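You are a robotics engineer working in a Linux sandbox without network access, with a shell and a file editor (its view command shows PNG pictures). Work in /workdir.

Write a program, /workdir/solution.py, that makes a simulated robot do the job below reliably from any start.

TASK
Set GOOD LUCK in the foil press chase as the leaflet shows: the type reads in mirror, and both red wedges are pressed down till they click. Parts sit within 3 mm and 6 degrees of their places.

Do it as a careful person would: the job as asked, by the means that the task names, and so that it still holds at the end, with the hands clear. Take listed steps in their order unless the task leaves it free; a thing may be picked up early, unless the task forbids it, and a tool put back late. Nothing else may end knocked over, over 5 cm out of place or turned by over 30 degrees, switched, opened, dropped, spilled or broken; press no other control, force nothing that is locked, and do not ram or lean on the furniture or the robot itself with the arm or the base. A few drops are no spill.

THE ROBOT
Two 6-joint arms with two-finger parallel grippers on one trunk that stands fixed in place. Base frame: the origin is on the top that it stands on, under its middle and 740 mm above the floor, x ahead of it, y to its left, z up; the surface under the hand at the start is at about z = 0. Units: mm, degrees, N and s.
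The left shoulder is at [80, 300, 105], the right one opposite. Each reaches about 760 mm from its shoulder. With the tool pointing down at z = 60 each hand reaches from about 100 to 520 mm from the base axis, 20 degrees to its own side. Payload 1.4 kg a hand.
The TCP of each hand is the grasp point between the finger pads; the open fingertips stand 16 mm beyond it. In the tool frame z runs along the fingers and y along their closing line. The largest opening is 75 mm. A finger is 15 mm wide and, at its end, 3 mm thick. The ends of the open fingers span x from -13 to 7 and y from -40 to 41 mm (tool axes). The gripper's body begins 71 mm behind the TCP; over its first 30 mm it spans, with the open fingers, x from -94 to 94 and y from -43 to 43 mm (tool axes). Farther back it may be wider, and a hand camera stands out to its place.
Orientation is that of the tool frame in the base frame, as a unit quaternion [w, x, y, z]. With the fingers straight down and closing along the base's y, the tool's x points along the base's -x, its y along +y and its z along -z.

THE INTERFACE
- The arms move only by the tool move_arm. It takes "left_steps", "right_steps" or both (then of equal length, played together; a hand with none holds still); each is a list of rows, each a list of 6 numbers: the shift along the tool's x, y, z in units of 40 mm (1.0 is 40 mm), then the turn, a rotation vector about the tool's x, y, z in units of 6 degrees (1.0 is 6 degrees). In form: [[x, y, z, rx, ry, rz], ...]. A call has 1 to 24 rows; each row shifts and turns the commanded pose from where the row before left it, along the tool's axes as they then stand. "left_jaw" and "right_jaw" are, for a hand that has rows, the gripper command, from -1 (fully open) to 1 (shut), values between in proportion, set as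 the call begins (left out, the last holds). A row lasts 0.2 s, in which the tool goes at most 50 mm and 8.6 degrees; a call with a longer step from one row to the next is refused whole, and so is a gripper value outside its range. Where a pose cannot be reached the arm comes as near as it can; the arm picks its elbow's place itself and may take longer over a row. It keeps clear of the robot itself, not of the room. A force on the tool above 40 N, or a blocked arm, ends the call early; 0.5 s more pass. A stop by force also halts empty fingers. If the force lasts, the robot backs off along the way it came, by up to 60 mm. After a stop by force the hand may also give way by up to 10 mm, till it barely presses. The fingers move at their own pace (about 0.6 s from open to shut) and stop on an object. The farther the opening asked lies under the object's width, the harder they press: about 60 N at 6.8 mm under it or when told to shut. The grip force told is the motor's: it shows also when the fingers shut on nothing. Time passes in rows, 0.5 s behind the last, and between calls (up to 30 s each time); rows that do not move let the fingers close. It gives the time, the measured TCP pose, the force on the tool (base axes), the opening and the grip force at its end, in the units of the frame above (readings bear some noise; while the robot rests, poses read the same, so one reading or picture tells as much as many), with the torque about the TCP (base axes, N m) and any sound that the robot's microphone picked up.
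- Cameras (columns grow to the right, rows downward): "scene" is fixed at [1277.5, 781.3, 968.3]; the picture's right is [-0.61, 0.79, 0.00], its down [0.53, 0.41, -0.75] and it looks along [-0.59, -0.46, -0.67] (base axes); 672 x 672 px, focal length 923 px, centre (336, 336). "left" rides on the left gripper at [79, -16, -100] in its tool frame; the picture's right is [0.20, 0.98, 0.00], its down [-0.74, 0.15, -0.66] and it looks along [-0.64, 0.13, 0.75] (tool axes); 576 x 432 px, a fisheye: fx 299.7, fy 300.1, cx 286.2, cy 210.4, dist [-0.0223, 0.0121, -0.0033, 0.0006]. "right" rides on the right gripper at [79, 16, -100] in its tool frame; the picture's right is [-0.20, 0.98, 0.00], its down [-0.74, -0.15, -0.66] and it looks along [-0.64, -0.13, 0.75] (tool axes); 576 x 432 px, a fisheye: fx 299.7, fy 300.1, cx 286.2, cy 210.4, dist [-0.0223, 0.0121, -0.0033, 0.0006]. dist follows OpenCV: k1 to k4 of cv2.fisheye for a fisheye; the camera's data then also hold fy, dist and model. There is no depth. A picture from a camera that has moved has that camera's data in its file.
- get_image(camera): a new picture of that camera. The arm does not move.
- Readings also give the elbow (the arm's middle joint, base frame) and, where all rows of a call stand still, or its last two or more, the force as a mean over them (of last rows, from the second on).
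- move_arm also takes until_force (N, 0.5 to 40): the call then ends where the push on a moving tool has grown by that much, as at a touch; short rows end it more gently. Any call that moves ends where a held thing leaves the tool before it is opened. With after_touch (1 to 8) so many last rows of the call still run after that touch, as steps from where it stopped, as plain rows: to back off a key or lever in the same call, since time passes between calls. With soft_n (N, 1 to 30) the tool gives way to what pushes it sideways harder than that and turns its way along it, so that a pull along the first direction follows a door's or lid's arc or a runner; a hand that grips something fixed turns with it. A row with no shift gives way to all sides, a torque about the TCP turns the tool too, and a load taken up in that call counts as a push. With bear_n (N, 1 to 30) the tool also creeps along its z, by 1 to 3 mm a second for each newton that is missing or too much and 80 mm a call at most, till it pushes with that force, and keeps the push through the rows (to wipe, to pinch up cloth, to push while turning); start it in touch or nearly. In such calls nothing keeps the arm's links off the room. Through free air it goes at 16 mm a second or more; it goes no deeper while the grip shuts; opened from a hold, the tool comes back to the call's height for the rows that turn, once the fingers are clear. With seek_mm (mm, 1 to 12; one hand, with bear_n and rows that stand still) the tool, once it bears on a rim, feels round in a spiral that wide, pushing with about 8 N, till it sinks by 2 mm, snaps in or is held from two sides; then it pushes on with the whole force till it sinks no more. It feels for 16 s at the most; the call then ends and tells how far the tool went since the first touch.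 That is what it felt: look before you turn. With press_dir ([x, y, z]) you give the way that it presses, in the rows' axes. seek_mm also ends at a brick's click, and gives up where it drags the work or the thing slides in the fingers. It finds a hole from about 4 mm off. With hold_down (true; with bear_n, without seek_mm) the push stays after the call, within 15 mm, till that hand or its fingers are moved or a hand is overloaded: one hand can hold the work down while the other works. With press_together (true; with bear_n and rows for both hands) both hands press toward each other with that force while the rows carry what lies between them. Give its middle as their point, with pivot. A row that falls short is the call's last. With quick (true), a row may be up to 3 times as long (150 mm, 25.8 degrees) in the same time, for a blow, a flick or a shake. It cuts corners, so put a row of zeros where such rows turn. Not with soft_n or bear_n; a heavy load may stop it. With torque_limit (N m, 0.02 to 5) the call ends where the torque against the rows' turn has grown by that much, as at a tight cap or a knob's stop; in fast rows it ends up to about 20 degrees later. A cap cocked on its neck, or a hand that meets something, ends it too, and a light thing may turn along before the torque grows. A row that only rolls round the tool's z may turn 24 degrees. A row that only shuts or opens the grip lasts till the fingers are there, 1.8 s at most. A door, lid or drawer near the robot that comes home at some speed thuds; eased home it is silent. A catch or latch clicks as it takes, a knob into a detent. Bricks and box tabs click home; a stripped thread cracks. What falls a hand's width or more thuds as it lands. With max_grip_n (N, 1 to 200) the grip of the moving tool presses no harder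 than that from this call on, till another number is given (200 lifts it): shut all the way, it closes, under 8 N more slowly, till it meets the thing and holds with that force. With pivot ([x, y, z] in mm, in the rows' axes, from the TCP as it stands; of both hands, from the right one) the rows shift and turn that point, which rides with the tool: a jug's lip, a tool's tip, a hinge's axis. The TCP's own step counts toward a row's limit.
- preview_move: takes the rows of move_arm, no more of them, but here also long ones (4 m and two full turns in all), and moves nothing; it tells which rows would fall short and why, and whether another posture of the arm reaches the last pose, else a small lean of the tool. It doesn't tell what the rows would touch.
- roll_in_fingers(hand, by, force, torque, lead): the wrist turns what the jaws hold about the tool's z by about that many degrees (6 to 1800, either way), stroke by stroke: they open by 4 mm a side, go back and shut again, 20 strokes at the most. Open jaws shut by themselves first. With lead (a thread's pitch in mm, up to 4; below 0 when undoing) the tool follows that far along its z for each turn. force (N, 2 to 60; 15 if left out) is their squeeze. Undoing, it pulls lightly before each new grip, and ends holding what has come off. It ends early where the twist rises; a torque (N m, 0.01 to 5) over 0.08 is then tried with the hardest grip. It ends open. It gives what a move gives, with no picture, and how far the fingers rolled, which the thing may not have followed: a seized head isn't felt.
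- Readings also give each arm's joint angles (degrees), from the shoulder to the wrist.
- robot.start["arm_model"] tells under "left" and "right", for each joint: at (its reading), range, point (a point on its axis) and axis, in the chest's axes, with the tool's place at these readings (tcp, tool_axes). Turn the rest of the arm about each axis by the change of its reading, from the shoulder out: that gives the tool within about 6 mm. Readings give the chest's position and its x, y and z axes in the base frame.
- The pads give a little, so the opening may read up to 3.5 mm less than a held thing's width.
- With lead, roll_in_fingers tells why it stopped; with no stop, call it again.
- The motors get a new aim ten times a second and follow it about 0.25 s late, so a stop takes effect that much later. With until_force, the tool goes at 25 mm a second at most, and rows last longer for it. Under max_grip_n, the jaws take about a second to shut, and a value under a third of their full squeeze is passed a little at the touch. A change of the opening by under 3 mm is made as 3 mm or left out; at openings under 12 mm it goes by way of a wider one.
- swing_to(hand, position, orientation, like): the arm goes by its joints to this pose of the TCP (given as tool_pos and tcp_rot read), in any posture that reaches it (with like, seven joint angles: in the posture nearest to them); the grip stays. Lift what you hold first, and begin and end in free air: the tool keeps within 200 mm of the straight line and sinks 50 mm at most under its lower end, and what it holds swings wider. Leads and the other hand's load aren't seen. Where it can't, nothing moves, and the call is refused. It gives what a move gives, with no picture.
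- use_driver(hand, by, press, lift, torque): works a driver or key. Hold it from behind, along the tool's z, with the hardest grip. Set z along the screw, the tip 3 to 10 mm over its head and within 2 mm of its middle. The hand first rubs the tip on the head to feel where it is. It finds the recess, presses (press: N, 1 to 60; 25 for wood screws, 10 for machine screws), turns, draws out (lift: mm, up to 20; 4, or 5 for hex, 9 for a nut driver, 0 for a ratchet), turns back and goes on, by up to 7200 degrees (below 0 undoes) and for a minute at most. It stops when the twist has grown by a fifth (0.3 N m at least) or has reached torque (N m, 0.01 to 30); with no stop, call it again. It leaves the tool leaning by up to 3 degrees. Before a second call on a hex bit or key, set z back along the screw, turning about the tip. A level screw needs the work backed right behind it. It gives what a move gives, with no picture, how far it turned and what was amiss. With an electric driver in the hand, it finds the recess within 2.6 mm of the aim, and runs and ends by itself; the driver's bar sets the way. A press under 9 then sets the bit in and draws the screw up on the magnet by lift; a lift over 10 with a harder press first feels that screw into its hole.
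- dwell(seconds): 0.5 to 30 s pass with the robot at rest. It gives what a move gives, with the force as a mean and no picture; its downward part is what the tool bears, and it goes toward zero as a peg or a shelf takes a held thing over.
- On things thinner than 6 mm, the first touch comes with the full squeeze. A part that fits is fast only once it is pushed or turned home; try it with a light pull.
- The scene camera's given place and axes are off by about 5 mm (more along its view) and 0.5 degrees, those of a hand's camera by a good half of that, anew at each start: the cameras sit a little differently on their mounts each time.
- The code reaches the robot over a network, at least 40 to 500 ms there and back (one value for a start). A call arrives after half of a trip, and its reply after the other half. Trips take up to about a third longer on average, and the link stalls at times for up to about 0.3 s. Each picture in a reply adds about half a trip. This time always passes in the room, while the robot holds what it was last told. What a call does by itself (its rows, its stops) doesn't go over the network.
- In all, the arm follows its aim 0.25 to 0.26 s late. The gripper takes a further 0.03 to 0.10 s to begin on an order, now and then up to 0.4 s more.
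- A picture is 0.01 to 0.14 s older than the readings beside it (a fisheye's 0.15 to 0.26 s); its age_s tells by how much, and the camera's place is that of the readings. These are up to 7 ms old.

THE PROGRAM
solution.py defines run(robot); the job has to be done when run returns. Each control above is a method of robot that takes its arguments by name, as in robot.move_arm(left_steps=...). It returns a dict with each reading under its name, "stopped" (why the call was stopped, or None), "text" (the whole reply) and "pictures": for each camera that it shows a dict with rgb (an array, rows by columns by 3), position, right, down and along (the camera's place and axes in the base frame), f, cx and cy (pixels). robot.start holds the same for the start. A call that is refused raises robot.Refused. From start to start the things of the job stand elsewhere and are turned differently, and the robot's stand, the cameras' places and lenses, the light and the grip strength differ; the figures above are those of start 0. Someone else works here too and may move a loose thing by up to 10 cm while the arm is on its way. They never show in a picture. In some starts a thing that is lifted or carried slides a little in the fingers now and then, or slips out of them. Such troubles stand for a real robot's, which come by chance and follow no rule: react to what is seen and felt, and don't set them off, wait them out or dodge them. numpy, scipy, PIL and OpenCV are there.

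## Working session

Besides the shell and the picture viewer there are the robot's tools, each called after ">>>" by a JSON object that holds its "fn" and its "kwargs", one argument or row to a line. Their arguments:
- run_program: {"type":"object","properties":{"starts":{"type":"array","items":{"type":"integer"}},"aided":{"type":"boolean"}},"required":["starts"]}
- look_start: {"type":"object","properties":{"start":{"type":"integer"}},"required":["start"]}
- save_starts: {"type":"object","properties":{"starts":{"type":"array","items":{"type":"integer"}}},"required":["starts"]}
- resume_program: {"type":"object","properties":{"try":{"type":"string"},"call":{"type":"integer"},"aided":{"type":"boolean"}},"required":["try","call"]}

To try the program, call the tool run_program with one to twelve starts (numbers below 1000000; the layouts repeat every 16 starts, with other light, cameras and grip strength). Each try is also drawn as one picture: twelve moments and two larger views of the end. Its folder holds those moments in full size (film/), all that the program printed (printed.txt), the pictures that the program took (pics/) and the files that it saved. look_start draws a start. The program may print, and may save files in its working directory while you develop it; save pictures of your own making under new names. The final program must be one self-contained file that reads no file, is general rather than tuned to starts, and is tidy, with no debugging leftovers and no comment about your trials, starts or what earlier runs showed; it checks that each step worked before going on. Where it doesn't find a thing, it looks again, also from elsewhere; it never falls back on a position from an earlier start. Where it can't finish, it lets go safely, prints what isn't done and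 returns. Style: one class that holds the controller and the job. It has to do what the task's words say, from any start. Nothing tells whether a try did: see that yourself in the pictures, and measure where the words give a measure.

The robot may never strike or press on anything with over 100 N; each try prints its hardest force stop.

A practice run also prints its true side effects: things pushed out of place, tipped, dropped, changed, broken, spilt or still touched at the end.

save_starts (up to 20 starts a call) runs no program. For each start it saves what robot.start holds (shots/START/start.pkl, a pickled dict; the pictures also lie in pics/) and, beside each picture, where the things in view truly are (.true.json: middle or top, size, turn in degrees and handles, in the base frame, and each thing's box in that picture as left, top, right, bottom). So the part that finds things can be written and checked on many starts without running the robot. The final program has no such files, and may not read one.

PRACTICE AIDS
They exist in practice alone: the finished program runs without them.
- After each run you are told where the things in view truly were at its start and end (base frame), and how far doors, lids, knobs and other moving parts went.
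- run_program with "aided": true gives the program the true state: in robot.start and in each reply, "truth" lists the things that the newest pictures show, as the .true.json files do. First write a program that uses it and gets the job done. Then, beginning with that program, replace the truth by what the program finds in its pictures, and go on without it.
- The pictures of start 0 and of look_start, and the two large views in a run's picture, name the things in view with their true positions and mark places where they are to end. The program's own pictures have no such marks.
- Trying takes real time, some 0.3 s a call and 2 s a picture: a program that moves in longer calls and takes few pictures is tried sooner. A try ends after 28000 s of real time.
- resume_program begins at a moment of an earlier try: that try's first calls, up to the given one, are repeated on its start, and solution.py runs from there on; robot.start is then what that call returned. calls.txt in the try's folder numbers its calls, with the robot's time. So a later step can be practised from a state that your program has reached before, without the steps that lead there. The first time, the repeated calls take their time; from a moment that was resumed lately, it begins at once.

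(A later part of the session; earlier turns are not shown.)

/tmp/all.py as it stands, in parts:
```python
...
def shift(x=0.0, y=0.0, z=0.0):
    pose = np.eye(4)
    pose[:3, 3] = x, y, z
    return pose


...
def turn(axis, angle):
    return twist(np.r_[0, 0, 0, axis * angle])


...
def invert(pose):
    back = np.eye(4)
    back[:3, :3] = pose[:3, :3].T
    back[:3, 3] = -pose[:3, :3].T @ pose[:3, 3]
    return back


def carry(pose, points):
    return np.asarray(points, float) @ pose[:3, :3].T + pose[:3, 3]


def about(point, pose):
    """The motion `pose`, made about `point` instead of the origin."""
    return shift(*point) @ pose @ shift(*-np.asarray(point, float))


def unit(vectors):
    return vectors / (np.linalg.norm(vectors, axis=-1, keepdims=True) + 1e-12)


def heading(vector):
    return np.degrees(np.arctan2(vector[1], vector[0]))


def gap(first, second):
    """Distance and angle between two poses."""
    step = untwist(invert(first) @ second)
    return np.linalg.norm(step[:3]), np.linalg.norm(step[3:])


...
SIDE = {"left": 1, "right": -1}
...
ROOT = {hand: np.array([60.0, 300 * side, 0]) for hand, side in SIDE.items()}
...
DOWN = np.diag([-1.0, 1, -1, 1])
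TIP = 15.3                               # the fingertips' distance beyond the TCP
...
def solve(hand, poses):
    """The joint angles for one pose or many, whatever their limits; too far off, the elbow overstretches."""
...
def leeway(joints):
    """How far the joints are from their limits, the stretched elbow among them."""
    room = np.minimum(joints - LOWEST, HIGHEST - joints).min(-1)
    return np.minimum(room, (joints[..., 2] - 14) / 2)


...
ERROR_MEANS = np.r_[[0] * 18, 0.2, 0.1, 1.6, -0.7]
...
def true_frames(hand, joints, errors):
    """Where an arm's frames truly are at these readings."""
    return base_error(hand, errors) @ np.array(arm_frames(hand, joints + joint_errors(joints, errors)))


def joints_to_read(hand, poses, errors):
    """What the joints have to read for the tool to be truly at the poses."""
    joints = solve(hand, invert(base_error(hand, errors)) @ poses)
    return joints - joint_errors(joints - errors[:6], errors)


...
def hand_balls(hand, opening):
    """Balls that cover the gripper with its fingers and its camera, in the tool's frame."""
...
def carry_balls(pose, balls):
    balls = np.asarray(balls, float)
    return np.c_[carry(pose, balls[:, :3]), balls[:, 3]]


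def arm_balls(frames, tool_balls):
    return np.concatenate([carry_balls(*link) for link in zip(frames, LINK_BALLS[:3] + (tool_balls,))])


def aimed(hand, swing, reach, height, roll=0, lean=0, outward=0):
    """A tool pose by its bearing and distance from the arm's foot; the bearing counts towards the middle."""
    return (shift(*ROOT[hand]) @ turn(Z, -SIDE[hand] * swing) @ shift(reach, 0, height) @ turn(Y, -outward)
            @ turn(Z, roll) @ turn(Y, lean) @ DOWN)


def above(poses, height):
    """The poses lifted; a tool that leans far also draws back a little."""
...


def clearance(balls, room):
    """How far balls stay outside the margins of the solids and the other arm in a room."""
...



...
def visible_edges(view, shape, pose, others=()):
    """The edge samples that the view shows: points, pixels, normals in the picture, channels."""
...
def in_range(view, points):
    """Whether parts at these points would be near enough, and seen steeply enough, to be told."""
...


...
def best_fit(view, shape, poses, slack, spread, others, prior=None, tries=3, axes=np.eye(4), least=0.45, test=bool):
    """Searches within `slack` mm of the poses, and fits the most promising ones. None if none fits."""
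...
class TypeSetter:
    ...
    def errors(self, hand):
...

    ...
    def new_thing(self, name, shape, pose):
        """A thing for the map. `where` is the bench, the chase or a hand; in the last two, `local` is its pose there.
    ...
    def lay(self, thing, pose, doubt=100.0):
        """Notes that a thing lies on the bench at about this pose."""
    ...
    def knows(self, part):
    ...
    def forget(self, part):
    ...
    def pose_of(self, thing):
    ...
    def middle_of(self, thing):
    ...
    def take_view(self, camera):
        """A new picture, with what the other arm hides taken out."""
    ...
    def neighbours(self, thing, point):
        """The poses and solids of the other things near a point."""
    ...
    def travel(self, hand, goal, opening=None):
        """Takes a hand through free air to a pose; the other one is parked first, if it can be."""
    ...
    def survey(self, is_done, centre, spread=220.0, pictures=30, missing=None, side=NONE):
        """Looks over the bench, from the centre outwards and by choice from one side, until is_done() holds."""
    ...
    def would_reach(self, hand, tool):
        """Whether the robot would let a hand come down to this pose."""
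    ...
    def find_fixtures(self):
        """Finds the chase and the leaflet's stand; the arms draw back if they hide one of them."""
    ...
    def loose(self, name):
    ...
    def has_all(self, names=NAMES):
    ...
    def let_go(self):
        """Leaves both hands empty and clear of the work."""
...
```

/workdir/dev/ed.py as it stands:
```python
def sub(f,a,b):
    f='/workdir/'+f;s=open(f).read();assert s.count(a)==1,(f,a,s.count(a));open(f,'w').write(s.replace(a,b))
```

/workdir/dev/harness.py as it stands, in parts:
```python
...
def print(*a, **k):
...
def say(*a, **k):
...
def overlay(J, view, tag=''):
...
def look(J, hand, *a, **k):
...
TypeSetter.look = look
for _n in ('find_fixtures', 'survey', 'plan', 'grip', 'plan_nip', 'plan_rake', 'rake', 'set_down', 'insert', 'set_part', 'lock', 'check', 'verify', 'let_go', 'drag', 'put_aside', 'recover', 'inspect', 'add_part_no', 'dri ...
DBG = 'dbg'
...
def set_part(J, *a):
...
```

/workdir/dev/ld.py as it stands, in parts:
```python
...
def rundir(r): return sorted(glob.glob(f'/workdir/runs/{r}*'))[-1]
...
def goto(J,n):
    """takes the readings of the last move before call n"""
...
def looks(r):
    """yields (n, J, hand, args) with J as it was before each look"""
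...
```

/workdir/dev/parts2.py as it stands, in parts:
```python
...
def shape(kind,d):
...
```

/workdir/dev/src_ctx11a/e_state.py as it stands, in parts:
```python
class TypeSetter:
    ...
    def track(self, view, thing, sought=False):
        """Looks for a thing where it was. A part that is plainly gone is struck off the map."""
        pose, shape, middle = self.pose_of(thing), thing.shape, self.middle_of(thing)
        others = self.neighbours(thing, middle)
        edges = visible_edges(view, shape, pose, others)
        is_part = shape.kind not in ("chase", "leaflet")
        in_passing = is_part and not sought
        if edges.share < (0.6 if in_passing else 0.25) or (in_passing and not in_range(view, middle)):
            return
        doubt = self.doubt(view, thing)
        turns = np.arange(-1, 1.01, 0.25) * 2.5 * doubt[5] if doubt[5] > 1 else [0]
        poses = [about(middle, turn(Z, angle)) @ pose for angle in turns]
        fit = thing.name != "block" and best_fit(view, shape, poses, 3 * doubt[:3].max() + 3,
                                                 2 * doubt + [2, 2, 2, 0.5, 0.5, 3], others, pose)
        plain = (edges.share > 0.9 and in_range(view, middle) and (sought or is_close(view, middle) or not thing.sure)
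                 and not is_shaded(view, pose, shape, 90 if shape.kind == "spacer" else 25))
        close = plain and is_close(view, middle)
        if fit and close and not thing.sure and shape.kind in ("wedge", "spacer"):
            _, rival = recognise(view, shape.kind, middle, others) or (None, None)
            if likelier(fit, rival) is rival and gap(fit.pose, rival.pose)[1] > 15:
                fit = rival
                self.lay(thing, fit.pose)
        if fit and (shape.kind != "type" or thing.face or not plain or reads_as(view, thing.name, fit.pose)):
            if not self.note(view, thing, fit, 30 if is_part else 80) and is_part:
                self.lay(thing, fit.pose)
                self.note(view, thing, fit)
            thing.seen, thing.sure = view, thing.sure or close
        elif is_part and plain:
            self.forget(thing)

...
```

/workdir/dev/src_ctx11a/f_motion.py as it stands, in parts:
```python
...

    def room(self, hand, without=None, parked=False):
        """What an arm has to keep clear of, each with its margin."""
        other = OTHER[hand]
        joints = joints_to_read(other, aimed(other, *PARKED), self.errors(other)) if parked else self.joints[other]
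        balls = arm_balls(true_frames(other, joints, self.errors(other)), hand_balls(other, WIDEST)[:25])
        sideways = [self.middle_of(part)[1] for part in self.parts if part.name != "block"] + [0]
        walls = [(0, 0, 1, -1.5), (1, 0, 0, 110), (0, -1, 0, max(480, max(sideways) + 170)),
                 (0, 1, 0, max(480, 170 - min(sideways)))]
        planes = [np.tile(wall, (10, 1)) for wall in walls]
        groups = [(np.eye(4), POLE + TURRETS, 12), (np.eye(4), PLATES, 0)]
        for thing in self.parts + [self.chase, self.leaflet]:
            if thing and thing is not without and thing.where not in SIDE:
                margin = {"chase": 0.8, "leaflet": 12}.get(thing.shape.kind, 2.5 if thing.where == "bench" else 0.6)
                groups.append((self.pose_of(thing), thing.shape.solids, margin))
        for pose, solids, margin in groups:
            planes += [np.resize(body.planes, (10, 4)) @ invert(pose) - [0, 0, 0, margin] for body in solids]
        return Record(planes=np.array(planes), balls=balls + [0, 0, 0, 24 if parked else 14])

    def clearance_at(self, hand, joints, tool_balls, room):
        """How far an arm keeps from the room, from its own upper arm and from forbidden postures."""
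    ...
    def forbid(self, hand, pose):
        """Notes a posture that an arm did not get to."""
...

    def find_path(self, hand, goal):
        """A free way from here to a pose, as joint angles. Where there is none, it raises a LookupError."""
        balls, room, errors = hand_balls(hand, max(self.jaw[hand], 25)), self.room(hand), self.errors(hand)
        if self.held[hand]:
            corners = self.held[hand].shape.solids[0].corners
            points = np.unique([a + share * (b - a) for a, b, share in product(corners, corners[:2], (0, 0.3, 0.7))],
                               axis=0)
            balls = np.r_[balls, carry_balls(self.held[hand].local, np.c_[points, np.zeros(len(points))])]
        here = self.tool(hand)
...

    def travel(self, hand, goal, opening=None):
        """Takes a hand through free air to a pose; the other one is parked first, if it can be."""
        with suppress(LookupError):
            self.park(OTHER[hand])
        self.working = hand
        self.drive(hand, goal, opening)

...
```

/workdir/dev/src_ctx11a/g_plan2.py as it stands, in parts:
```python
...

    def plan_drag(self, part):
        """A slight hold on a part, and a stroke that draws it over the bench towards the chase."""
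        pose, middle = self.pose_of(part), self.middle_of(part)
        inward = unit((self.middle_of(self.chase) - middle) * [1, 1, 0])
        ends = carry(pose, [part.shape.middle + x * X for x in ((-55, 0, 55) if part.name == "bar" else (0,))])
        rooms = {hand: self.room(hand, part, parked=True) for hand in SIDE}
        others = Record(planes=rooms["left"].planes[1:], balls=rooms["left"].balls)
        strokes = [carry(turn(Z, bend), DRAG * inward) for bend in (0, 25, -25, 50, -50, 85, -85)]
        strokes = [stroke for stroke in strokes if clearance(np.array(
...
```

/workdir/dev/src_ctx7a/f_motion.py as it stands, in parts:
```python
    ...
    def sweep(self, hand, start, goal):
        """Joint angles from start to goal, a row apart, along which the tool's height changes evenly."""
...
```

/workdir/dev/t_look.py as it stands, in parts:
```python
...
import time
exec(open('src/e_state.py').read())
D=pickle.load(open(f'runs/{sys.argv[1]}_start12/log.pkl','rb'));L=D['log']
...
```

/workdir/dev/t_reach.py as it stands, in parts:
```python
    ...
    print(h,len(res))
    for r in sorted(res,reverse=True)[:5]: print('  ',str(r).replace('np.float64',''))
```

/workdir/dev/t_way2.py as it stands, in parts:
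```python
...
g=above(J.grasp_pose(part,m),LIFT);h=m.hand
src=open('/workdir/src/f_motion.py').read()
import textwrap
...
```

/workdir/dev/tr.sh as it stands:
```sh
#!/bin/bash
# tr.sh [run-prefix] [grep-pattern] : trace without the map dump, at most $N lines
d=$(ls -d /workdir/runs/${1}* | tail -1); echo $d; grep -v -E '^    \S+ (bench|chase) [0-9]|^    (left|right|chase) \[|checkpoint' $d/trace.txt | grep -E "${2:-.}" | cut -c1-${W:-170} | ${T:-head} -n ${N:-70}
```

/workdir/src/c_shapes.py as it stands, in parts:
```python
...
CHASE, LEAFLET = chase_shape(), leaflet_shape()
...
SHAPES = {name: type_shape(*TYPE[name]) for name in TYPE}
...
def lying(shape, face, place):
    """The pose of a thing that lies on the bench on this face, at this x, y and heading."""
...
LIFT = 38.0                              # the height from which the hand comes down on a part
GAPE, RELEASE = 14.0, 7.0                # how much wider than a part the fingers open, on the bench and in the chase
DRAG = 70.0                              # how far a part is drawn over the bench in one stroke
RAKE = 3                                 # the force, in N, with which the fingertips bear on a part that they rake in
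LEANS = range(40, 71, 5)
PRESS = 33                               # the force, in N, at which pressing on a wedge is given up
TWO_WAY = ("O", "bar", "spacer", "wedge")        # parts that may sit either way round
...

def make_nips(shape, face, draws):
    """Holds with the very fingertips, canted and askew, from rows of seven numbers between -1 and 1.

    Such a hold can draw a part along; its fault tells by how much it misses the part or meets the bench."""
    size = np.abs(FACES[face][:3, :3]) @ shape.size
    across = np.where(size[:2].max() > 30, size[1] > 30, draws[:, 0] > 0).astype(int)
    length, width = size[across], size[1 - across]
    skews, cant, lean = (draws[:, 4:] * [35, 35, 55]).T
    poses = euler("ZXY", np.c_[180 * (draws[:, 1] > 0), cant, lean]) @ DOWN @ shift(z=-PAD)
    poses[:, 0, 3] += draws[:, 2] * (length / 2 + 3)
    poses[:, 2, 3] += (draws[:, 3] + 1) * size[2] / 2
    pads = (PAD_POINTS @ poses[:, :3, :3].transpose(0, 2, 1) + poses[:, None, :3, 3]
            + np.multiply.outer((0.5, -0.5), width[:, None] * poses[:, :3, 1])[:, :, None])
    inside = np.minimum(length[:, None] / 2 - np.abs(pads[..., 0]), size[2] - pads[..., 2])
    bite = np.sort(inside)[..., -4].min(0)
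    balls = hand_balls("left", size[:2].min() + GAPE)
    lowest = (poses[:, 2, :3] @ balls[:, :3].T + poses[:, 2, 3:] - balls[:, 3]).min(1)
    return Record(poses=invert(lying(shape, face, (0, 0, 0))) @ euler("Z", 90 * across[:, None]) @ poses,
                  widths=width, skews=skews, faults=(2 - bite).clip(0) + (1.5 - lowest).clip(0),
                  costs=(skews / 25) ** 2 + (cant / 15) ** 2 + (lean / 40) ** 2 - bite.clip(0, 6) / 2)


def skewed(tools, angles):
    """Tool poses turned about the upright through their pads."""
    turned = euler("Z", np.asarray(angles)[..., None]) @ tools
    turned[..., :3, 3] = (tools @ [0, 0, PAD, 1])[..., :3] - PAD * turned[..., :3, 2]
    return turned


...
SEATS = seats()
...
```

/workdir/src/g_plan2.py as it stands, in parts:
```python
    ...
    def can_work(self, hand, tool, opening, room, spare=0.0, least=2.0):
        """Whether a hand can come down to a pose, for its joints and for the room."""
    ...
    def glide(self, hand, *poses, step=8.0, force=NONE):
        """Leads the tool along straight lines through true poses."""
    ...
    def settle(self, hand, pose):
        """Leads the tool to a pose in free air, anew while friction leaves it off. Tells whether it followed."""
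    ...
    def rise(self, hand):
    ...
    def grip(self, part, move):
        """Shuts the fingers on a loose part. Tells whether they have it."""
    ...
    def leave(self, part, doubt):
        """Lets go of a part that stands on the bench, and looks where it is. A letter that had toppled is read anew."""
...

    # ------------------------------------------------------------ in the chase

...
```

View /workdir/dev/m0.png

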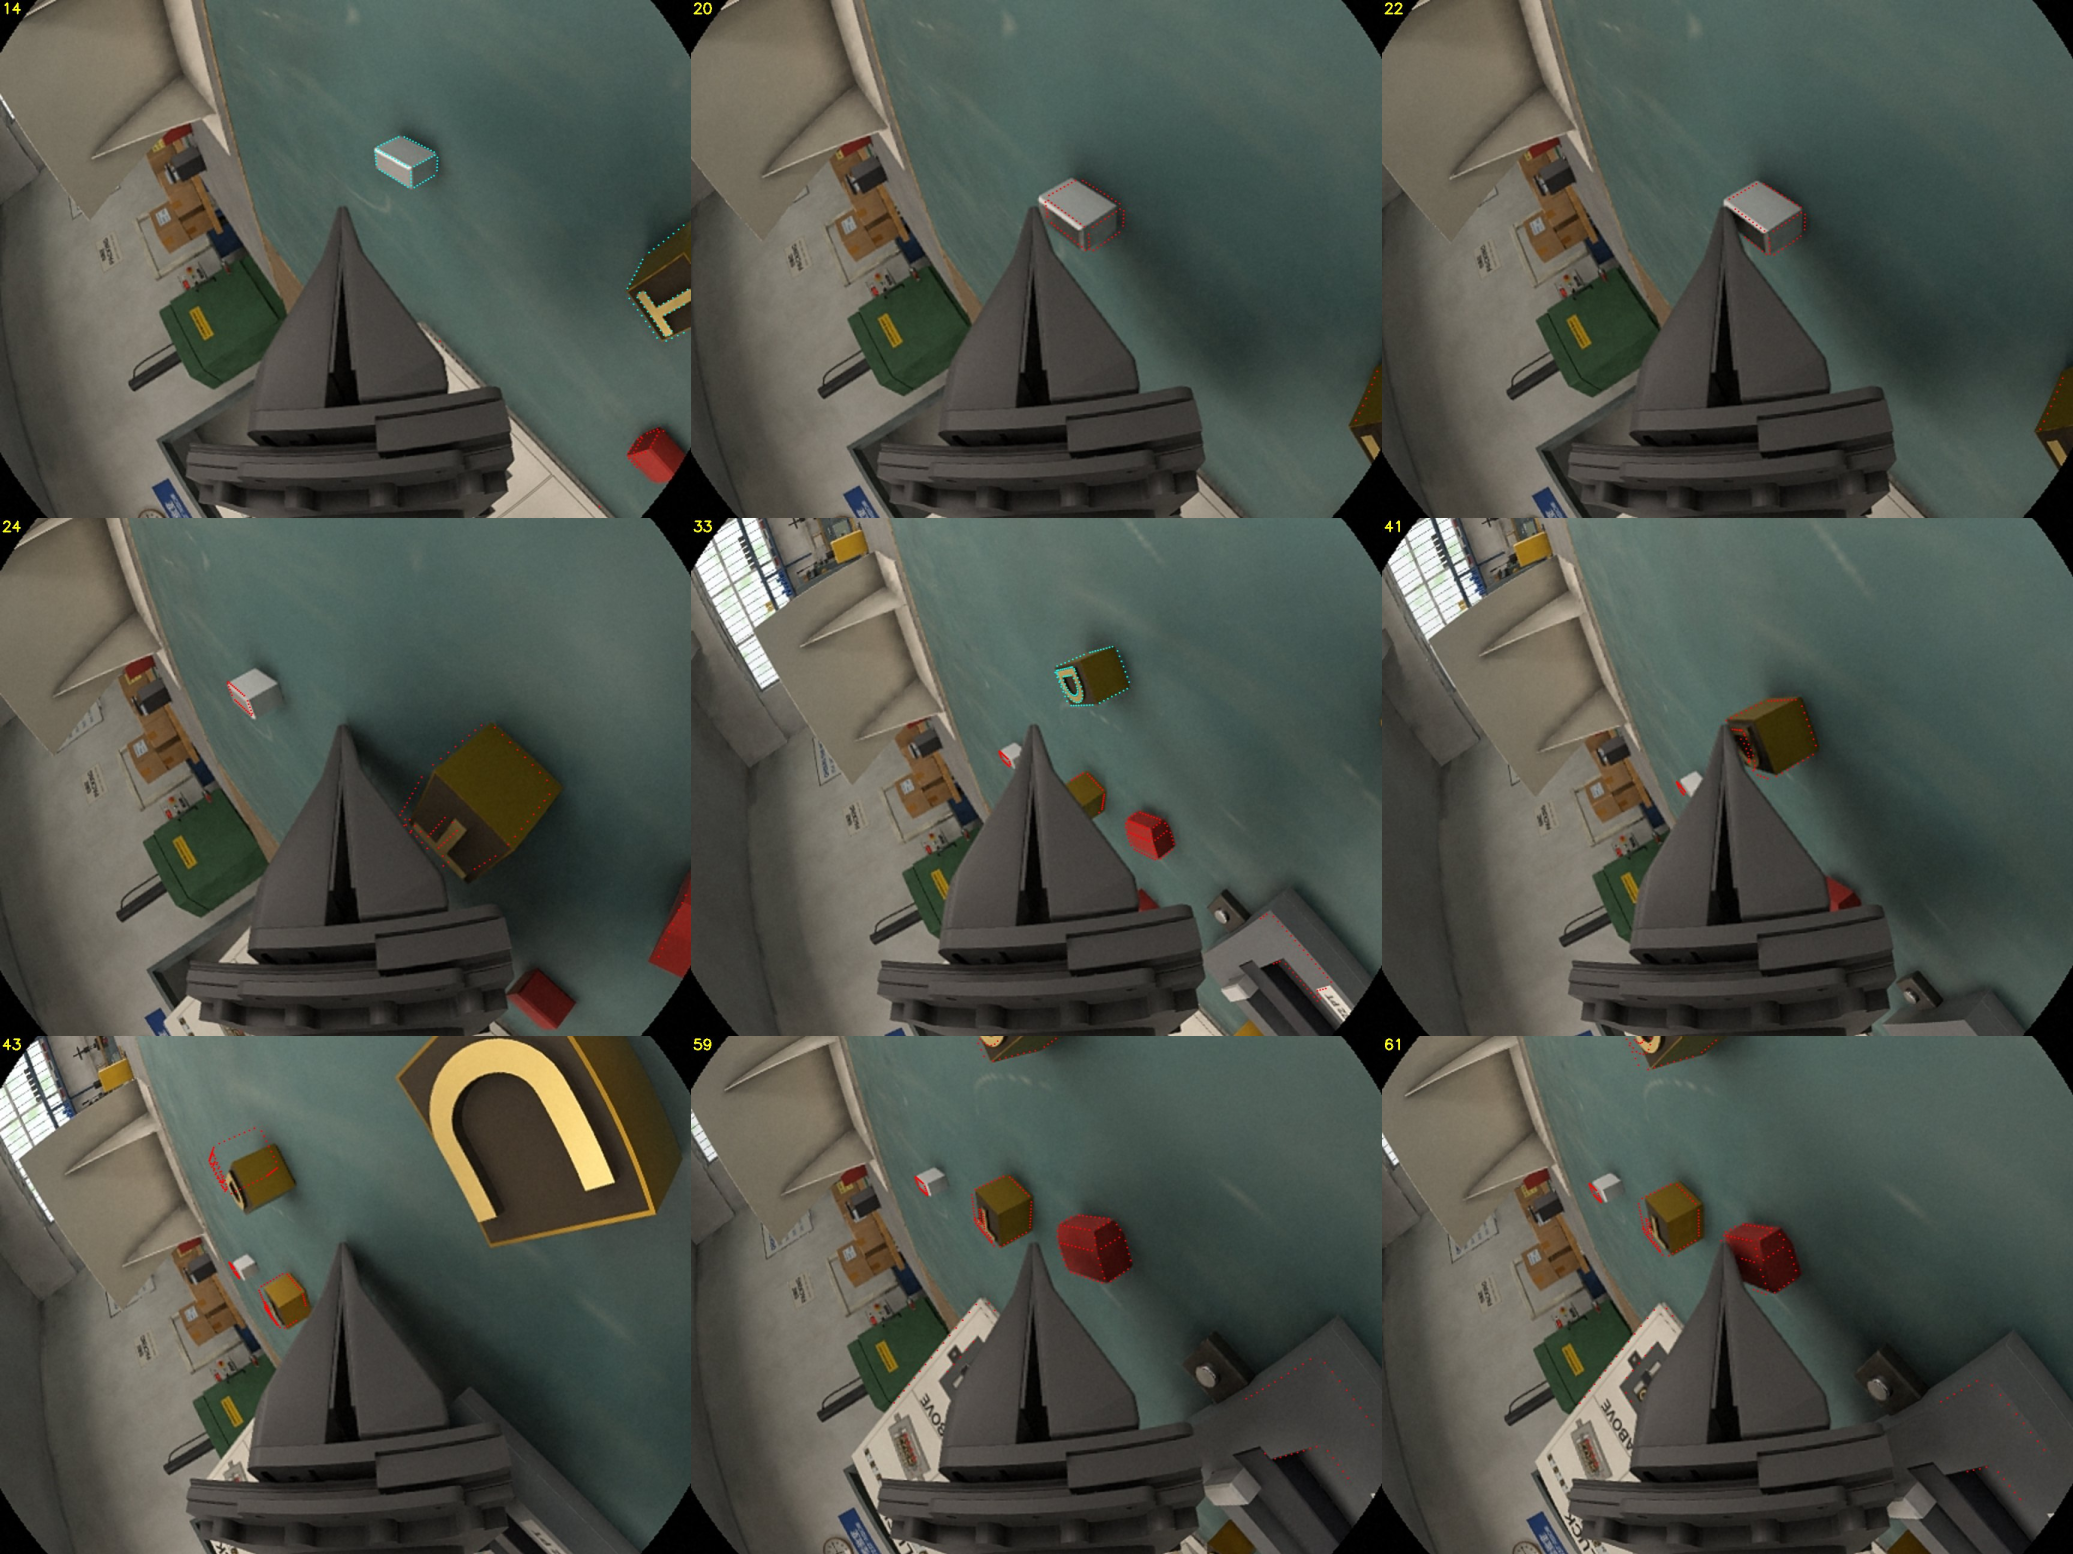

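```bash
cd /workdir && cp src/g_plan2.py dev/g_plan2_rake.py && cp dev/src_ctx11a/*.py src/ && sed -i "s/'plan_nip', 'plan_rake', 'rake', /'plan_drag', /" dev/harness.py && cat > dev/t_nip3.py <<'E'
import inspect
src=open('/workdir/src/c_shapes.py').read();src=src[src.index('def make_nips'):src.index('def skewed')].replace('[35, 35, 55]','LIM')
exec(src)
hand='right';err=ERROR_MEANS;rng=np.random.default_rng(0)
def feasible(shape,face,R,yaw):
    pose=lying(shape,face,(60+R,-300,yaw));draws=rng.uniform(-1,1,(6000,7))
    for spread in (0.2,0.1,0.05,0.03,0.02,0.02):
        n=make_nips(shape,face,draws);tools=skewed(pose@n.poses,n.skews)
        room=leeway(joints_to_read(hand,np.array([tools,above(tools,LIFT)]),err)).min(0)
        f=n.faults+(1.6-room).clip(0)
        if (f==0).sum()>20: i=np.where(f==0,n.costs,99).argmin();return np.r_[(draws[i,4:]*LIM).round(),n.widths[i]].astype(int).tolist()
        draws=rng.normal(np.tile(draws[np.argsort(f)[:150]],(40,1)),spread).clip(-1,1)
for name,face in (('spacer',0),('O',0),('wedge',1)):
  for LIM in ([35,35,55],[35,35,70],[35,45,70],[35,60,70]):
    out=[]
    for yaw in (0,30,60,90) :
        lo,hi,b=680,776,None
        for _ in range(5):
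            m=(lo+hi)/2;r=feasible(SHAPES[name],face,m,yaw)
            if r: lo,b=m,r
            else: hi=m
        out.append((int(lo),b))
    print(name,LIM,out,flush=True)
E
time W=220 dev/py dev/t_nip3.py
```

```text
spacer [35, 35, 55] [(725, [23, -25, -54, 25]), (725, [-6, -24, -54, 25]), (725, [-27, -26, -54, 25]), (746, [30, -33, -55, 12])]
spacer [35, 35, 70] [(725, [19, -26, -54, 25]), (725, [-9, -25, -54, 25]), (725, [-27, -26, -54, 25]), (746, [28, -34, -55, 12])]
spacer [35, 45, 70] [(728, [-35, -36, -56, 12]), (722, [-3, -23, -54, 25]), (722, [-7, 33, -46, 12]), (746, [27, -33, -55, 12])]
spacer [35, 60, 70] [(725, [28, -25, -54, 25]), (722, [-1, -25, -54, 25]), (725, [-32, -25, -54, 25]), (749, [26, -35, -56, 12])]
O [35, 35, 55] [(734, [24, -26, -55, 25]), (734, [-5, -26, -55, 25]), (731, [-27, -27, -55, 25]), (737, [25, -26, -55, 22])]
O [35, 35, 70] [(731, [25, -23, -55, 25]), (731, [-2, -24, -55, 25]), (731, [-31, -26, -56, 25]), (737, [21, -27, -56, 22])]
O [35, 45, 70] [(734, [25, -24, -55, 25]), (734, [-6, -26, -55, 25]), (728, [-24, -26, -55, 25]), (737, [25, -27, -56, 22])]
O [35, 60, 70] [(731, [20, -23, -56, 25]), (731, [-3, -24, -55, 25]), (728, [-29, -25, -55, 25]), (737, [23, -27, -56, 22])]
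wedge [35, 35, 55] [(707, [8, -8, -52, 25]), (707, [-13, -12, -52, 25]), (707, [32, -10, -53, 20]), (713, [15, -13, -53, 20])]
wedge [35, 35, 70] [(707, [7, -7, -52, 25]), (707, [-17, -11, -53, 25]), (704, [32, -2, -52, 20]), (707, [5, -8, -52, 20])]
wedge [35, 45, 70] [(707, [8, -4, -52, 25]), (707, [-13, -10, -53, 25]), (701, [22, -2, -51, 20]), (710, [10, -11, -52, 20])]
wedge [35, 60, 70] [(707, [11, -9, -52, 25]), (707, [-14, -9, -53, 25]), (704, [28, -5, -51, 20]), (713, [11, -11, -53, 20])]
real	0m39.023s
user	1m12.090s
sys	0m5.024s
```

```bash
cd /workdir && cat > dev/x15.py <<'E'
def truth_near(J, p):
    return [(x.get('name', '')[:14], np.round(x.get('middle', x.get('top', [0, 0]))).tolist()) for x in J.robot.truth or []][:0]


def hook(J, part, outs, beyond, force):
    hand = 'right'
    def pose(outward, roll, yaw):
        middle = J.middle_of(part); way = unit((middle - ROOT[hand]) * [1, 1, 0])
        far = (carry(J.pose_of(part), part.shape.solids[0].corners) - middle) @ way
        return (shift(*middle[:2], 2 * middle[2] - 1) @ turn(Z, heading(way)) @ shift(far.max() + beyond) @ turn(Z, yaw)
                @ turn(Y, -outward) @ turn(Z, roll) @ DOWN @ shift(y=-3 * np.sign(roll), z=-TIP)), way
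    room = J.room(hand, part, parked=True)
    for c in product(outs, (90, -90), (0, 20, -20)):
        tool, way = pose(*c)
        if all(J.can_work(hand, shift(*-d * way) @ tool, 0, room, 0, 1.5) for d in (0, 20, 40)): break
    else: say('no hook'); return
    say('HOOK', part.name, c, J.middle_of(part).round(1))
    J.travel(hand, above(tool, LIFT), 0)
    J.look(hand, True, part)
    tool, way = pose(*c); start = J.pose_of(part)
    J.settle(hand, shift(z=9) @ tool)
    J.glide(hand, tool, step=4, force=-force * Z); overlay(J, J.take_view(hand))
    z0 = J.tool(hand)[2, 3]
    for d in (10, 20, 30, 40):
        J.glide(hand, shift(*-d * way) @ tool, step=4, force=-force * Z); overlay(J, J.take_view(hand))
        say(f'   [{J.robot.n}] d', d, 'tip', (carry(J.tool(hand), TIP * Z) - carry(tool, TIP * Z)).round(1), 'F', J.reply['right_wrist_force'])
        if J.tool(hand)[2, 3] < z0 - 7: break
    p = J.middle_of(part); J.forget(part); J.rise(hand)
    J.survey(lambda: any(np.linalg.norm(J.middle_of(q) - p) < 70 for q in J.loose(part.name)), p - 20 * way, 70, 4, part.name)
    say('AFTER', [((J.middle_of(q) - p).round(), q.face) for q in J.loose(part.name)])


def experiment(J):
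    J.working = 'right'
    J.find_fixtures()
    J.survey(lambda: False, np.array([650, -100, 12.]), 150, 4)
    for name, outs, beyond, force in (('spacer', (55, 60, 65), 6, 4), ('D', (65,), 6, 4), ('wedge', (60, 55), 6, 4), ('T', (70, 65), 5, 4)):
        parts = sorted(J.loose(name), key=lambda p: -J.middle_of(p)[0])
        try: parts and hook(J, parts[0], outs, beyond, force)
        except J.mishaps as e: say('trouble', e)
E
python dev/build.py exp=dev/x15.py
```

```text
2402 lines
```

>>> {"fn": "resume_program", "kwargs": {
  "try": "043_start171",
  "call": 92
}}

```text
start 171: the program ran to its end; ended at 267 s after 78 calls; force stops 0; side effects: none; picture: runs/047_start171/film.png
truly, at the start (base frame, mm): line spacing bar middle [178.0, -62.0, 5.0], turned -174.0 degrees; end spacer middle [466.0, -27.0, 10.0], turned -71.0 degrees; letter g type block middle [194.0, -144.0, 12.0], turned -107.0 degrees; letter o type block middle [390.0, -17.0, 12.0], turned -51.0 degrees; letter o type block middle [337.0, -9.0, 12.0], turned -87.0 degrees; letter d type block middle [611.0, -202.0, 12.0], turned -56.0 degrees; end spacer middle [665.0, -62.0, 10.0], turned -62.0 degrees; letter l type block middle [302.0, -203.0, 12.0], turned 14.0 degrees; letter u type block middle [480.0, -264.0, 12.0], turned 45.0 degrees; letter c type block middle [165.0, 1.0, 12.0], turned -120.0 degrees; letter k type block middle [415.0, -266.0, 12.0], turned 82.0 degrees; locking wedge middle [541.0, -19.0, 7.0], turned 99.0 degrees; locking wedge middle [560.0, -119.0, 7.0], turned -54.0 degrees; leaflet middle [472.0, 169.0, 133.0], turned 8.0 degrees; letter e type block middle [240.0, -150.0, 12.0], turned 0.0 degrees; letter t type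 block middle [620.0, -90.0, 12.0], turned -4.0 degrees
truly, at the end (base frame, mm): line spacing bar middle [400.0, -115.0, 11.0], turned 180.0 degrees; end spacer middle [452.0, -93.0, 16.0], turned -180.0 degrees; letter o type block middle [390.0, -17.0, 12.0], turned -51.0 degrees; letter o type block middle [337.0, -9.0, 12.0], turned -87.0 degrees; letter d type block middle [555.0, -210.0, 12.0], turned -57.0 degrees; end spacer middle [684.0, -57.0, 10.0], turned -68.0 degrees; letter l type block middle [302.0, -203.0, 12.0], turned 14.0 degrees; letter u type block middle [480.0, -264.0, 12.0], turned 45.0 degrees; letter c type block middle [165.0, 1.0, 12.0], turned -120.0 degrees; letter k type block middle [415.0, -266.0, 12.0], turned 82.0 degrees; locking wedge middle [541.0, -19.0, 7.0], turned 99.0 degrees; locking wedge middle [516.0, -138.0, 7.0], turned -55.0 degrees; letter t type block middle [620.0, -90.0, 12.0], turned -4.0 degrees; leaflet middle [472.0, 169.0, 133.0], turned 8.0 degrees; letter e type block middle [240.0, -150.0, 12.0], turned 0.0 degrees; leaflet middle [400.0, 621.0, 133.0], turned -180.0 degrees
```

```bash
cd /workdir && N=60 W=200 dev/tr.sh 047 'HOOK|AFTER| d |hook|trouble|Error' | sed 's/np.float64//g'
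```

```text
/workdir/runs/047_start171
HOOK spacer (55, 90, 20) [739.2 -30.7   9.5]
   [24] d 10 tip [-6.5 -1.6 -3.4] F [2.9, 0.7, 4.9]
   [26] d 20 tip [-14.9  -5.   -3.5] F [3.3, 2.2, 4.6]
   [28] d 30 tip [-25.   -9.3  -3.2] F [3.8, 2.1, 4.7]
   [30] d 40 tip [-34.3 -12.7  -2.7] F [8.2, 3.6, 3.0]
AFTER [(array([-54., -24.,   0.]), 0)]
HOOK D (65, -90, 0) [ 612.1 -198.1   10.9]
   [45] d 10 tip [-8.9 -2.7 -2.8] F [1.9, 0.0, 2.8]
   [47] d 20 tip [-17.7  -4.6  -2.7] F [5.9, 0.8, 0.9]
   [49] d 30 tip [-27.9  -5.9  -2.7] F [1.7, 0.5, 3.2]
   [51] d 40 tip [-37.5  -7.6  -2.7] F [1.7, 1.0, 2.5]
AFTER [(array([-57.,  -8.,   0.]), 0)]
HOOK wedge (55, 90, 0) [ 560.8 -115.     7. ]
   [67] d 10 tip [-7.4 -2.8 -3.2] F [1.6, 1.3, 2.7]
   [69] d 20 tip [-16.4  -5.7  -3.1] F [2.3, 1.6, 3.1]
   [71] d 30 tip [-25.7  -9.6  -3.3] F [2.9, 0.5, 2.5]
   [73] d 40 tip [-35.5 -14.3  -3.2] F [1.7, 0.0, 2.4]
AFTER [(array([-19., 101.,   0.]), 1), (array([-45., -19.,   0.]), 1)]
no hook
```

```bash
cd /workdir && python - <<'E'
exec(open('dev/ed.py').read())
s=open('src/g_plan2.py').read()
a=s.index('    def plan_drag(self, part):');b=s.index('    # ------------------------------------------------------------ in the chase')
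new='''    # ------------------------------------------------------------ drawing a part in

    def free_strokes(self, part, way, bends):
        """The strokes, this way or bent off it, in which a part can be drawn along without meeting a thing."""
        room = self.room("left", part, parked=True)
        room.planes = room.planes[1:]
        alongs = (-55, 0, 55) if part.name == "bar" else (0,)
        points = carry(self.pose_of(part), [part.shape.middle + along * X for along in alongs])
        strokes = [carry(turn(Z, bend), way) for bend in bends]
        return [stroke for stroke in strokes if clearance(np.array(
            [np.r_[(point + share * stroke)[:2], 5, 17] for point in points for share in (0.3, 0.65, 1)]), room) > 0]

    def first_stroke(self, hand, tool, opening, room, strokes):
        """The first of the strokes that a hand can make from a pose, or None."""
        for stroke in strokes if self.can_work(hand, tool, opening, room, 0, 1.5) else ():
            if (all(self.can_work(hand, shift(*share * stroke) @ tool, opening, room) for share in (0.5, 1))
                    and self.would_reach(hand, tool)):
                return stroke
        return None

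    def plan_nip(self, part, hand):
        """A slight hold on a part and a stroke towards the chase, or None."""
        pose, room = self.pose_of(part), self.room(hand, part, parked=True)
        inward = unit((self.middle_of(self.chase) - self.middle_of(part)) * [1, 1, 0])
        strokes = self.free_strokes(part, DRAG * inward, (0, 25, -25, 50, -50, 85, -85))
        draws = self.random.uniform(-1, 1, (12000, 7))
        for spread in (0.2, 0.1, 0.05, 0.03, 0.02, 0.02):
            nips = make_nips(part.shape, part.face, draws)
            tools = skewed(pose @ nips.poses, nips.skews)
            spare = leeway(joints_to_read(hand, np.array([tools, above(tools, LIFT)]), self.errors(hand))).min(0)
            faults = nips.faults + (1.6 - spare).clip(0)
            if sum(faults == 0) > 1000:
                break
            best = draws[np.argsort(faults, kind="stable")[:300]]
            draws = self.random.normal(np.tile(best, (40, 1)), spread).clip(-1, 1)
        costs = nips.costs + (10 - spare).clip(0) / 4
        for index in sorted(np.nonzero(faults == 0)[0][:1500], key=costs.__getitem__):
            width, skew = nips.widths[index], nips.skews[index]
            stroke = self.first_stroke(hand, tools[index], width + GAPE + abs(skew) / 2, room, strokes)
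            if stroke is not None:
                return Record(hand=hand, grasp=nips.poses[index], width=width, skew=skew, stroke=stroke)
        return None

    def nip(self, part, move):
        """Draws a part along between the fingertips."""
        if self.grip(part, move):
            self.glide(move.hand, shift(*move.stroke + Z) @ self.tool(move.hand))
            self.leave(part, 5)
        else:
            self.misses += 1

    def plan_rake(self, part, hand):
        """A pose that hooks the shut fingertips over a part's far edge and a stroke towards the arm, or None."""
        middle, room = self.middle_of(part), self.room(hand, part, parked=True)
        outward = unit((middle - ROOT[hand]) * [1, 1, 0])
        far = min(18, max((carry(self.pose_of(part), part.shape.solids[0].corners) - middle) @ outward))
        strokes = self.free_strokes(part, -RAKE * outward, (0, 20, -20))
        for beyond, lean, roll, yaw in product((6, 3), range(45, 71, 5), (90, -90), (0, 20, -20)):
            tips = shift(*middle[:2], 2 * middle[2] - 1) @ turn(Z, heading(outward)) @ shift(far + beyond)
            tool = tips @ turn(Z, yaw) @ turn(Y, -lean) @ turn(Z, roll) @ DOWN @ shift(0, -3 * np.sign(roll), -TIP)
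            stroke = self.first_stroke(hand, tool, 0, room, strokes)
            if stroke is not None:
                return Record(hand=hand, tool=tool, stroke=stroke)
        return None

    def rake(self, part, move):
        """Draws a part along under the hooked fingertips, till they slide off it. It is then sought afresh."""
        hand, planned = move.hand, self.middle_of(part)
        self.travel(hand, above(move.tool, LIFT), 0)
        self.look(hand, True, part)
        moved = self.middle_of(part) - planned
        if not self.knows(part) or np.linalg.norm(moved) > 10:
            return
        self.settle(hand, shift(*moved + 9 * Z) @ move.tool)
        for share in np.linspace(0, 1, 5):
            tool = shift(*moved + share * move.stroke) @ move.tool
            if self.glide(hand, tool, step=4, force=-4 * Z) or self.tool(hand)[2, 3] < tool[2, 3] - 9:
                self.misses += 1
                break
        self.lay(part, shift(*share * move.stroke) @ self.pose_of(part))
        self.forget(part)
        self.glide(hand, shift(z=9) @ tool)
        self.rise(hand)

    def drag(self, part):
        """Draws a part that no hand can take up to where one can; each miss changes the means that is tried first."""
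        means = [(self.plan_nip, self.nip), (self.plan_rake, self.rake)][::(-1) ** self.misses]
        hands = sorted(SIDE, key=lambda hand: np.linalg.norm(self.middle_of(part) - ROOT[hand]))
        for (plan, act), hand in product(means, hands):
            move = plan(part, hand)
            if move:
                return act(part, move)
        self.dead_ends = {hand: [] for hand in SIDE}
        self.forget(part)
        raise RuntimeError("it is out of reach")

'''
open('src/g_plan2.py','w').write(s[:a]+new+s[b:])
sub('src/c_shapes.py','DRAG = 70.0                              # how far a part is drawn over the bench in one stroke','DRAG, RAKE = 70.0, 50.0                  # how far a part is drawn over the bench in one stroke, nipped and raked')
sub('dev/harness.py',"'plan_drag', ","'plan_nip', 'plan_rake', 'rake', ")
E
grep -n "look left\|look right\|find_fix" runs/044_start163/trace.txt | cut -c1-220 | head -30; ls runs/*/log.pkl | wc -l; ls runs/*/looks.pkl | wc -l
```

```text
1:[0] 0s > find_fixtures
3:  [12] look right [ 358.1 -300.5  131.3]h-135 C L  NEW [('wedge', 1, 474, -560), ('T', 0, 517, -360), ('O', 0, 467, -346), ('block', 0, 548, -244), ('C', 0, 496, -186), ('E', 0, 204, -135), ('G', 0, 306, -87), ('block'
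4:  [14] look right [ 425.6 -201.4  130.2]h-120 C L C G spacer NEW [('U', 0, 555, -245), ('K', 0, 350, -58)] GONE ['block', 'block'] 0.8s
5:  [16] look right [ 350.7 -375.6   90.2]h-105 - - wedge T E spacer NEW [('D', 0, 620, -522)]  0.6s
6:  [18] look right [270.5 -91.3  88.3]h-46 - L E G K NEW [('L', 0, 161, -113)]  0.5s
7:  [20] look right [ 358.3 -299.1   90.2]h-90 C - T O U   0.4s
8:  [23] look right [ 253.1 -409.5   89.1]h-120 - - wedge E spacer NEW [('L', 0, 161, -112)] GONE ['L'] 0.3s
9:  [26] look right [159.   64.4  90.1]h-16 - -  NEW [('O', 0, 111, -33)]  0.5s
10:  [30] look right [ 584.3 -440.4  136.4]h-146 - - T U D   0.2s
11:  [32] look right [ 670.3 -299.   140.3]h-125 - -    0.1s
12:  [34] look right [274.  -88.2 128.7]h-90 C L C E G spacer K L O   0.6s
13:  [36] look right [ 251.  -408.7   89.3]h150 C -    0.2s
14:  [39] look left [340.6 375.4 136.9]h145 C -    0.2s
15:  [41] look left [280.1 300.9 131.3]h180 - -  NEW [('block', 0, 486, 391), ('block', 0, 381, 461)]  0.4s
16:  [44] look left [ 195.5 -128.3  121.9]h104 C - E G spacer K L   0.4s
17:  [49] look right [ 581.6 -439.3  143.4]h111 - - wedge D   0.2s
18:  [51] look right [ 251.8 -408.5   88.5]h105 - - O   0.3s
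19:  [53] look right [ 599.6 -304.6  142.8]h-131 - - C U NEW [('wedge', 1, 707, -346)]  0.6s
20:  [55] look right [249.3  27.9  87.2]h-120 - L G K NEW [('bar', 0, 206, 119)]  0.6s
42
85
```

```bash
cd /workdir && cat > dev/t_far.py <<'E'
import os
rows=[]
for d in sorted(glob.glob('/workdir/runs/04[0245]*')):
    r=os.path.basename(d)
    if not os.path.exists(d+'/log.pkl') or not os.path.exists(d+'/looks.pkl'): continue
    try:
      for n,J,hand,a in looks(r):
        goto(J,n);t=J.tool(hand)@J.mount[hand];dist=np.linalg.norm(t[:3,3]-J.middle_of(J.chase))
        if dist<330: continue
        v=J.take_view(hand);pose=J.pose_of(J.chase);oth=J.neighbours(J.chase,J.middle_of(J.chase))
        e=visible_edges(v,CHASE,pose,oth)
        if e.share<.25: continue
        doubt=J.doubt(v,J.chase);mid=J.middle_of(J.chase)
        turns=np.arange(-1,1.01,.25)*2.5*doubt[5] if doubt[5]>1 else [0]
        f=best_fit(v,CHASE,[about(mid,turn(Z,x))@pose for x in turns],3*doubt[:3].max()+3,2*doubt+[2,2,2,.5,.5,3],oth,pose)
        if f: rows.append((int(dist),int(t[2,3]),round(float(e.share),2),round(float(f.share),2),int(f.count),round(float(f.quality),2),round(float(f.score),2),np.round(gap(pose,f.pose),1).tolist(),int(doubt[:3].max()),r[:3]+r[9:],n,hand[0]))
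    except Exception as ex: print(r,repr(ex)[:80])
rows.sort(reverse=True);print(len(rows))
for x in rows: print(*x)
E
time N=75 dev/py dev/t_far.py
```

```text
8
673 197 0.28 0.37 77 0.55 0.67 [51.2, 11.0] 30 044163 39 l
381 158 0.71 0.72 253 0.91 0.78 [1.7, 0.2] 1 042156 161 l
366 119 0.67 0.69 228 0.86 0.75 [1.0, 0.3] 1 042156 163 l
366 119 0.67 0.67 216 0.83 0.76 [0.5, 0.4] 0 042156 167 l
366 119 0.67 0.67 215 0.83 0.74 [0.3, 0.3] 0 042156 165 l
344 150 0.51 0.49 131 0.7 0.88 [0.9, 0.3] 1 042156 292 l
331 196 0.72 0.9 278 0.85 0.74 [33.1, 4.5] 11 044163 44 l
330 112 0.39 0.41 98 0.62 0.87 [0.7, 0.6] 1 042156 294 l
real	0m2.152s
user	0m1.873s
sys	0m0.252s
```

```bash
cd /workdir && python - <<'E'
exec(open('dev/ed.py').read())
sub('src/e_state.py','''        if edges.share < (0.6 if in_passing else 0.25) or (in_passing and not in_range(view, middle)):
''','''        far = np.linalg.norm(middle - view.pose[:3, 3]) > 450
        if edges.share < (0.6 if in_passing or far else 0.25) or (in_passing and not in_range(view, middle)):
''')
sub('src/f_motion.py','def room(self, hand, without=None, parked=False):\n        """What an arm has to keep clear of, each with its margin."""','def room(self, hand, without=None, parked=False, berth=BERTHS[-1]):\n        """What an arm has to keep clear of, each with its margin; the leaflet\'s is the berth."""')
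sub('src/f_motion.py','''margin = {"chase": 0.8, "leaflet": 12}.get(thing.shape.kind, 2.5 if thing.where == "bench" else 0.6)''','''margin = {"chase": 0.8, "leaflet": berth}.get(thing.shape.kind, 2.5 if thing.where == "bench" else 0.6)''')
s=open('src/f_motion.py').read()
a=s.index('    def find_path(self, hand, goal):');b=s.index('    def travel(self')
new='''    def link(self, hand, nodes, balls, room):
        """The shortest free way from the first posture to the second, by way of any of the others, or None."""
        spare = [self.clearance_at(hand, joints, balls, room) for joints in nodes]
        kept = [i for i in range(len(nodes)) if i < 2 or spare[i] > 8 and leeway(nodes[i]) > 3]
        lengths = np.linalg.norm((nodes[kept, None] - nodes[kept]) * [1.5, 1.5, 1.2, 1, 1, 0.6], axis=-1) + 3
        legs = {}
        for _ in range(400):
            total, before = dijkstra(lengths, indices=1, return_predecessors=True)
            if not np.isfinite(total[0]):
                break
            chain = [0]
            while chain[-1] != 1:
                chain.append(before[chain[-1]])
            for a, b in zip(chain, chain[1:]):
                if (a, b) not in legs:
                    legs[a, b] = sweep(hand, nodes[kept[a]], nodes[kept[b]])
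                    wanted = np.minimum(7, spare[kept[a]] - 1 + 10 * np.arange(len(legs[a, b])))
                    if any(self.clearance_at(hand, joints, balls, room) < least
                           for joints, least in zip(legs[a, b][:-1], wanted)):
                        lengths[a, b] = lengths[b, a] = 0
                        break
            else:
                return [joints for leg in zip(chain, chain[1:]) for joints in legs[leg]]
        return None

    def find_path(self, hand, goal):
        """A free way from here to a pose, as joint angles. Where there is none, it raises a LookupError."""
        balls = hand_balls(hand, max(self.jaw[hand], 25))
        if self.held[hand]:
            corners = self.held[hand].shape.solids[0].corners
            points = np.unique([a + share * (b - a) for a, b, share in product(corners, corners[:2], (0, 0.3, 0.7))],
                               axis=0)
            balls = np.r_[balls, carry_balls(self.held[hand].local, np.c_[points, np.zeros(len(points))])]
        here = self.tool(hand)
        stops = [here, goal] + [above(pose, height) for pose in (here, goal) for height in (20, 50)]
        stops += [shift(*turn(Z, angle)[:3, 0] * 60) @ here for angle in range(0, 360, 45) if here[2, 3] > 80]
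        swings = [self.joints[hand][0], solve(hand, goal)[0]]
        stops += [aimed(hand, self.random.uniform(min(swings) - 20, max(swings) + 20), *self.random.uniform(
            (170, 80, -110, -20), (400, 170, 110, 20))) for _ in range(70)]
        nodes = joints_to_read(hand, np.array(stops), self.errors(hand))
        nodes[0] = self.joints[hand]
        if leeway(nodes[1]) < 0:
            raise LookupError("out of reach")
        if any(np.abs(nodes[1] - posture).max() < 2 for posture in self.forbidden[hand]):
            raise LookupError("the robot's body is in the way")
        for berth in BERTHS:
            room = self.room(hand, berth=berth)
            path = self.link(hand, nodes, balls, room)
            if path:
                return path
        spare = [self.clearance_at(hand, joints, balls, room) for joints in nodes[:2]]
        if spare[1] < 15:
            self.forbid(hand, goal)
        if min(spare) > 5 and not self.held[hand]:
            self.dead_ends[hand].append(nodes[1][0])
        raise LookupError("no free way")

'''
open('src/f_motion.py','w').write(s[:a]+new+s[b:])
sub('src/c_shapes.py','PRESS = 33 ','BERTHS = (32, 22, 12)                    # how far an arm keeps from the leaflet\'s stand: by choice, and at the least\nPRESS = 33 ')
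E
cat > dev/t_path.py <<'E'
import os
# replays all travels between consecutive thorough looks, with the old and the new berths
res=[]
for r in ('044_start163','042_start156','045_start171','042_start141','042_start157'):
    if not os.path.exists(rundir(r)+'/log.pkl'): continue
    prev=None
    for n,J,hand,a in looks(r):
        goto(J,n);t=J.tool(hand)
        if prev and prev[0]==hand and t[2,3]>55 and prev[2]>55 and gap(t,J.tool(hand))[0]<1 and not J.held[hand]:
            keep=J.joints[hand];J.joints[hand]=prev[1];o=[]
            for B in ((12,),(32,22,12)):
                BERTHS=B;J.random=np.random.default_rng(n);t0=time.process_time();fb={h:list(x) for h,x in J.forbidden.items()}
                try:
                    p=J.find_path(hand,t)
                    lf=Record(planes=np.array([LEAFLET.solids[0].planes@invert(J.pose_of(J.leaflet))]),balls=np.array([[0,0,5000,1.]]))
                    c=min(clearance(arm_balls(true_frames(hand,j,J.errors(hand)),hand_balls(hand,max(25,J.jaw[hand])))[1:],lf) for j in p[:-1] or p)
                    o+=[len(p),round(c),round(time.process_time()-t0,1)]
                except LookupError as e: o+=[0,0,round(time.process_time()-t0,1)]
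                J.forbidden=fb
            J.joints[hand]=keep;res.append((r[:3]+r[9:],n,hand[0],*o))
        prev=(hand,J.joints[hand].copy(),t[2,3])
print(len(res),'cpu old/new',sum(x[5] for x in res),sum(x[8] for x in res))
for x in res:
    if x[4]<40: print(*x)
E
time dev/py dev/t_path.py
```

```text
71 cpu old/new 5.2 5.300000000000001
044163 41 l 7 33 0.1 8 43 0.1
044163 44 l 19 23 0.1 20 41 0.3
045171 308 r 10 19 0.1 14 40 0.1
real	0m10.267s
user	0m9.420s
sys	0m0.156s
```

```bash
cd /workdir && python - <<'E'
exec(open('dev/ed.py').read())
sub('src/f_motion.py','''            path = self.link(hand, nodes, balls, room)
            if path:
                return path
        spare = [self.clearance_at(hand, joints, balls, room) for joints in nodes[:2]]
''','''            spare = [self.clearance_at(hand, joints, balls, room) for joints in nodes[:2]]
            path = (min(spare) > 6 or berth == BERTHS[-1]) and self.link(hand, nodes, balls, room)
            if path:
                return path
''')
E
dev/py dev/t_path.py; cat > dev/x16.py <<'E'
def experiment(J):
    J.working = 'right'
    J.find_fixtures()
    J.survey(lambda: False, np.array([650, -100, 12.]), 150, 4)
    J.survey(lambda: False, J.middle_of(J.chase), 100, 2)
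    # what the interrupted try had set
    for name, seat in SEATS[:2]:
        p = J.new_thing(name, SHAPES[name], J.pose_of(J.chase) @ seat); p.where, p.local, p.seat = 'chase', seat.copy(), seat
        J.parts.append(p)
    J.survey(lambda: J.has_all(['spacer']), np.array([700, -50, 12.]), 150, 6)
    for name, seat in SEATS[2:3]: J.set_part(name, seat)
    J.let_go()
E
python dev/build.py exp=dev/x16.py
```

```text
71 cpu old/new 5.4 5.7
044163 41 l 7 33 0.1 7 33 0.1
044163 44 l 19 23 0.1 17 32 0.3
045171 308 r 10 19 0.1 10 19 0.1
2441 lines
```

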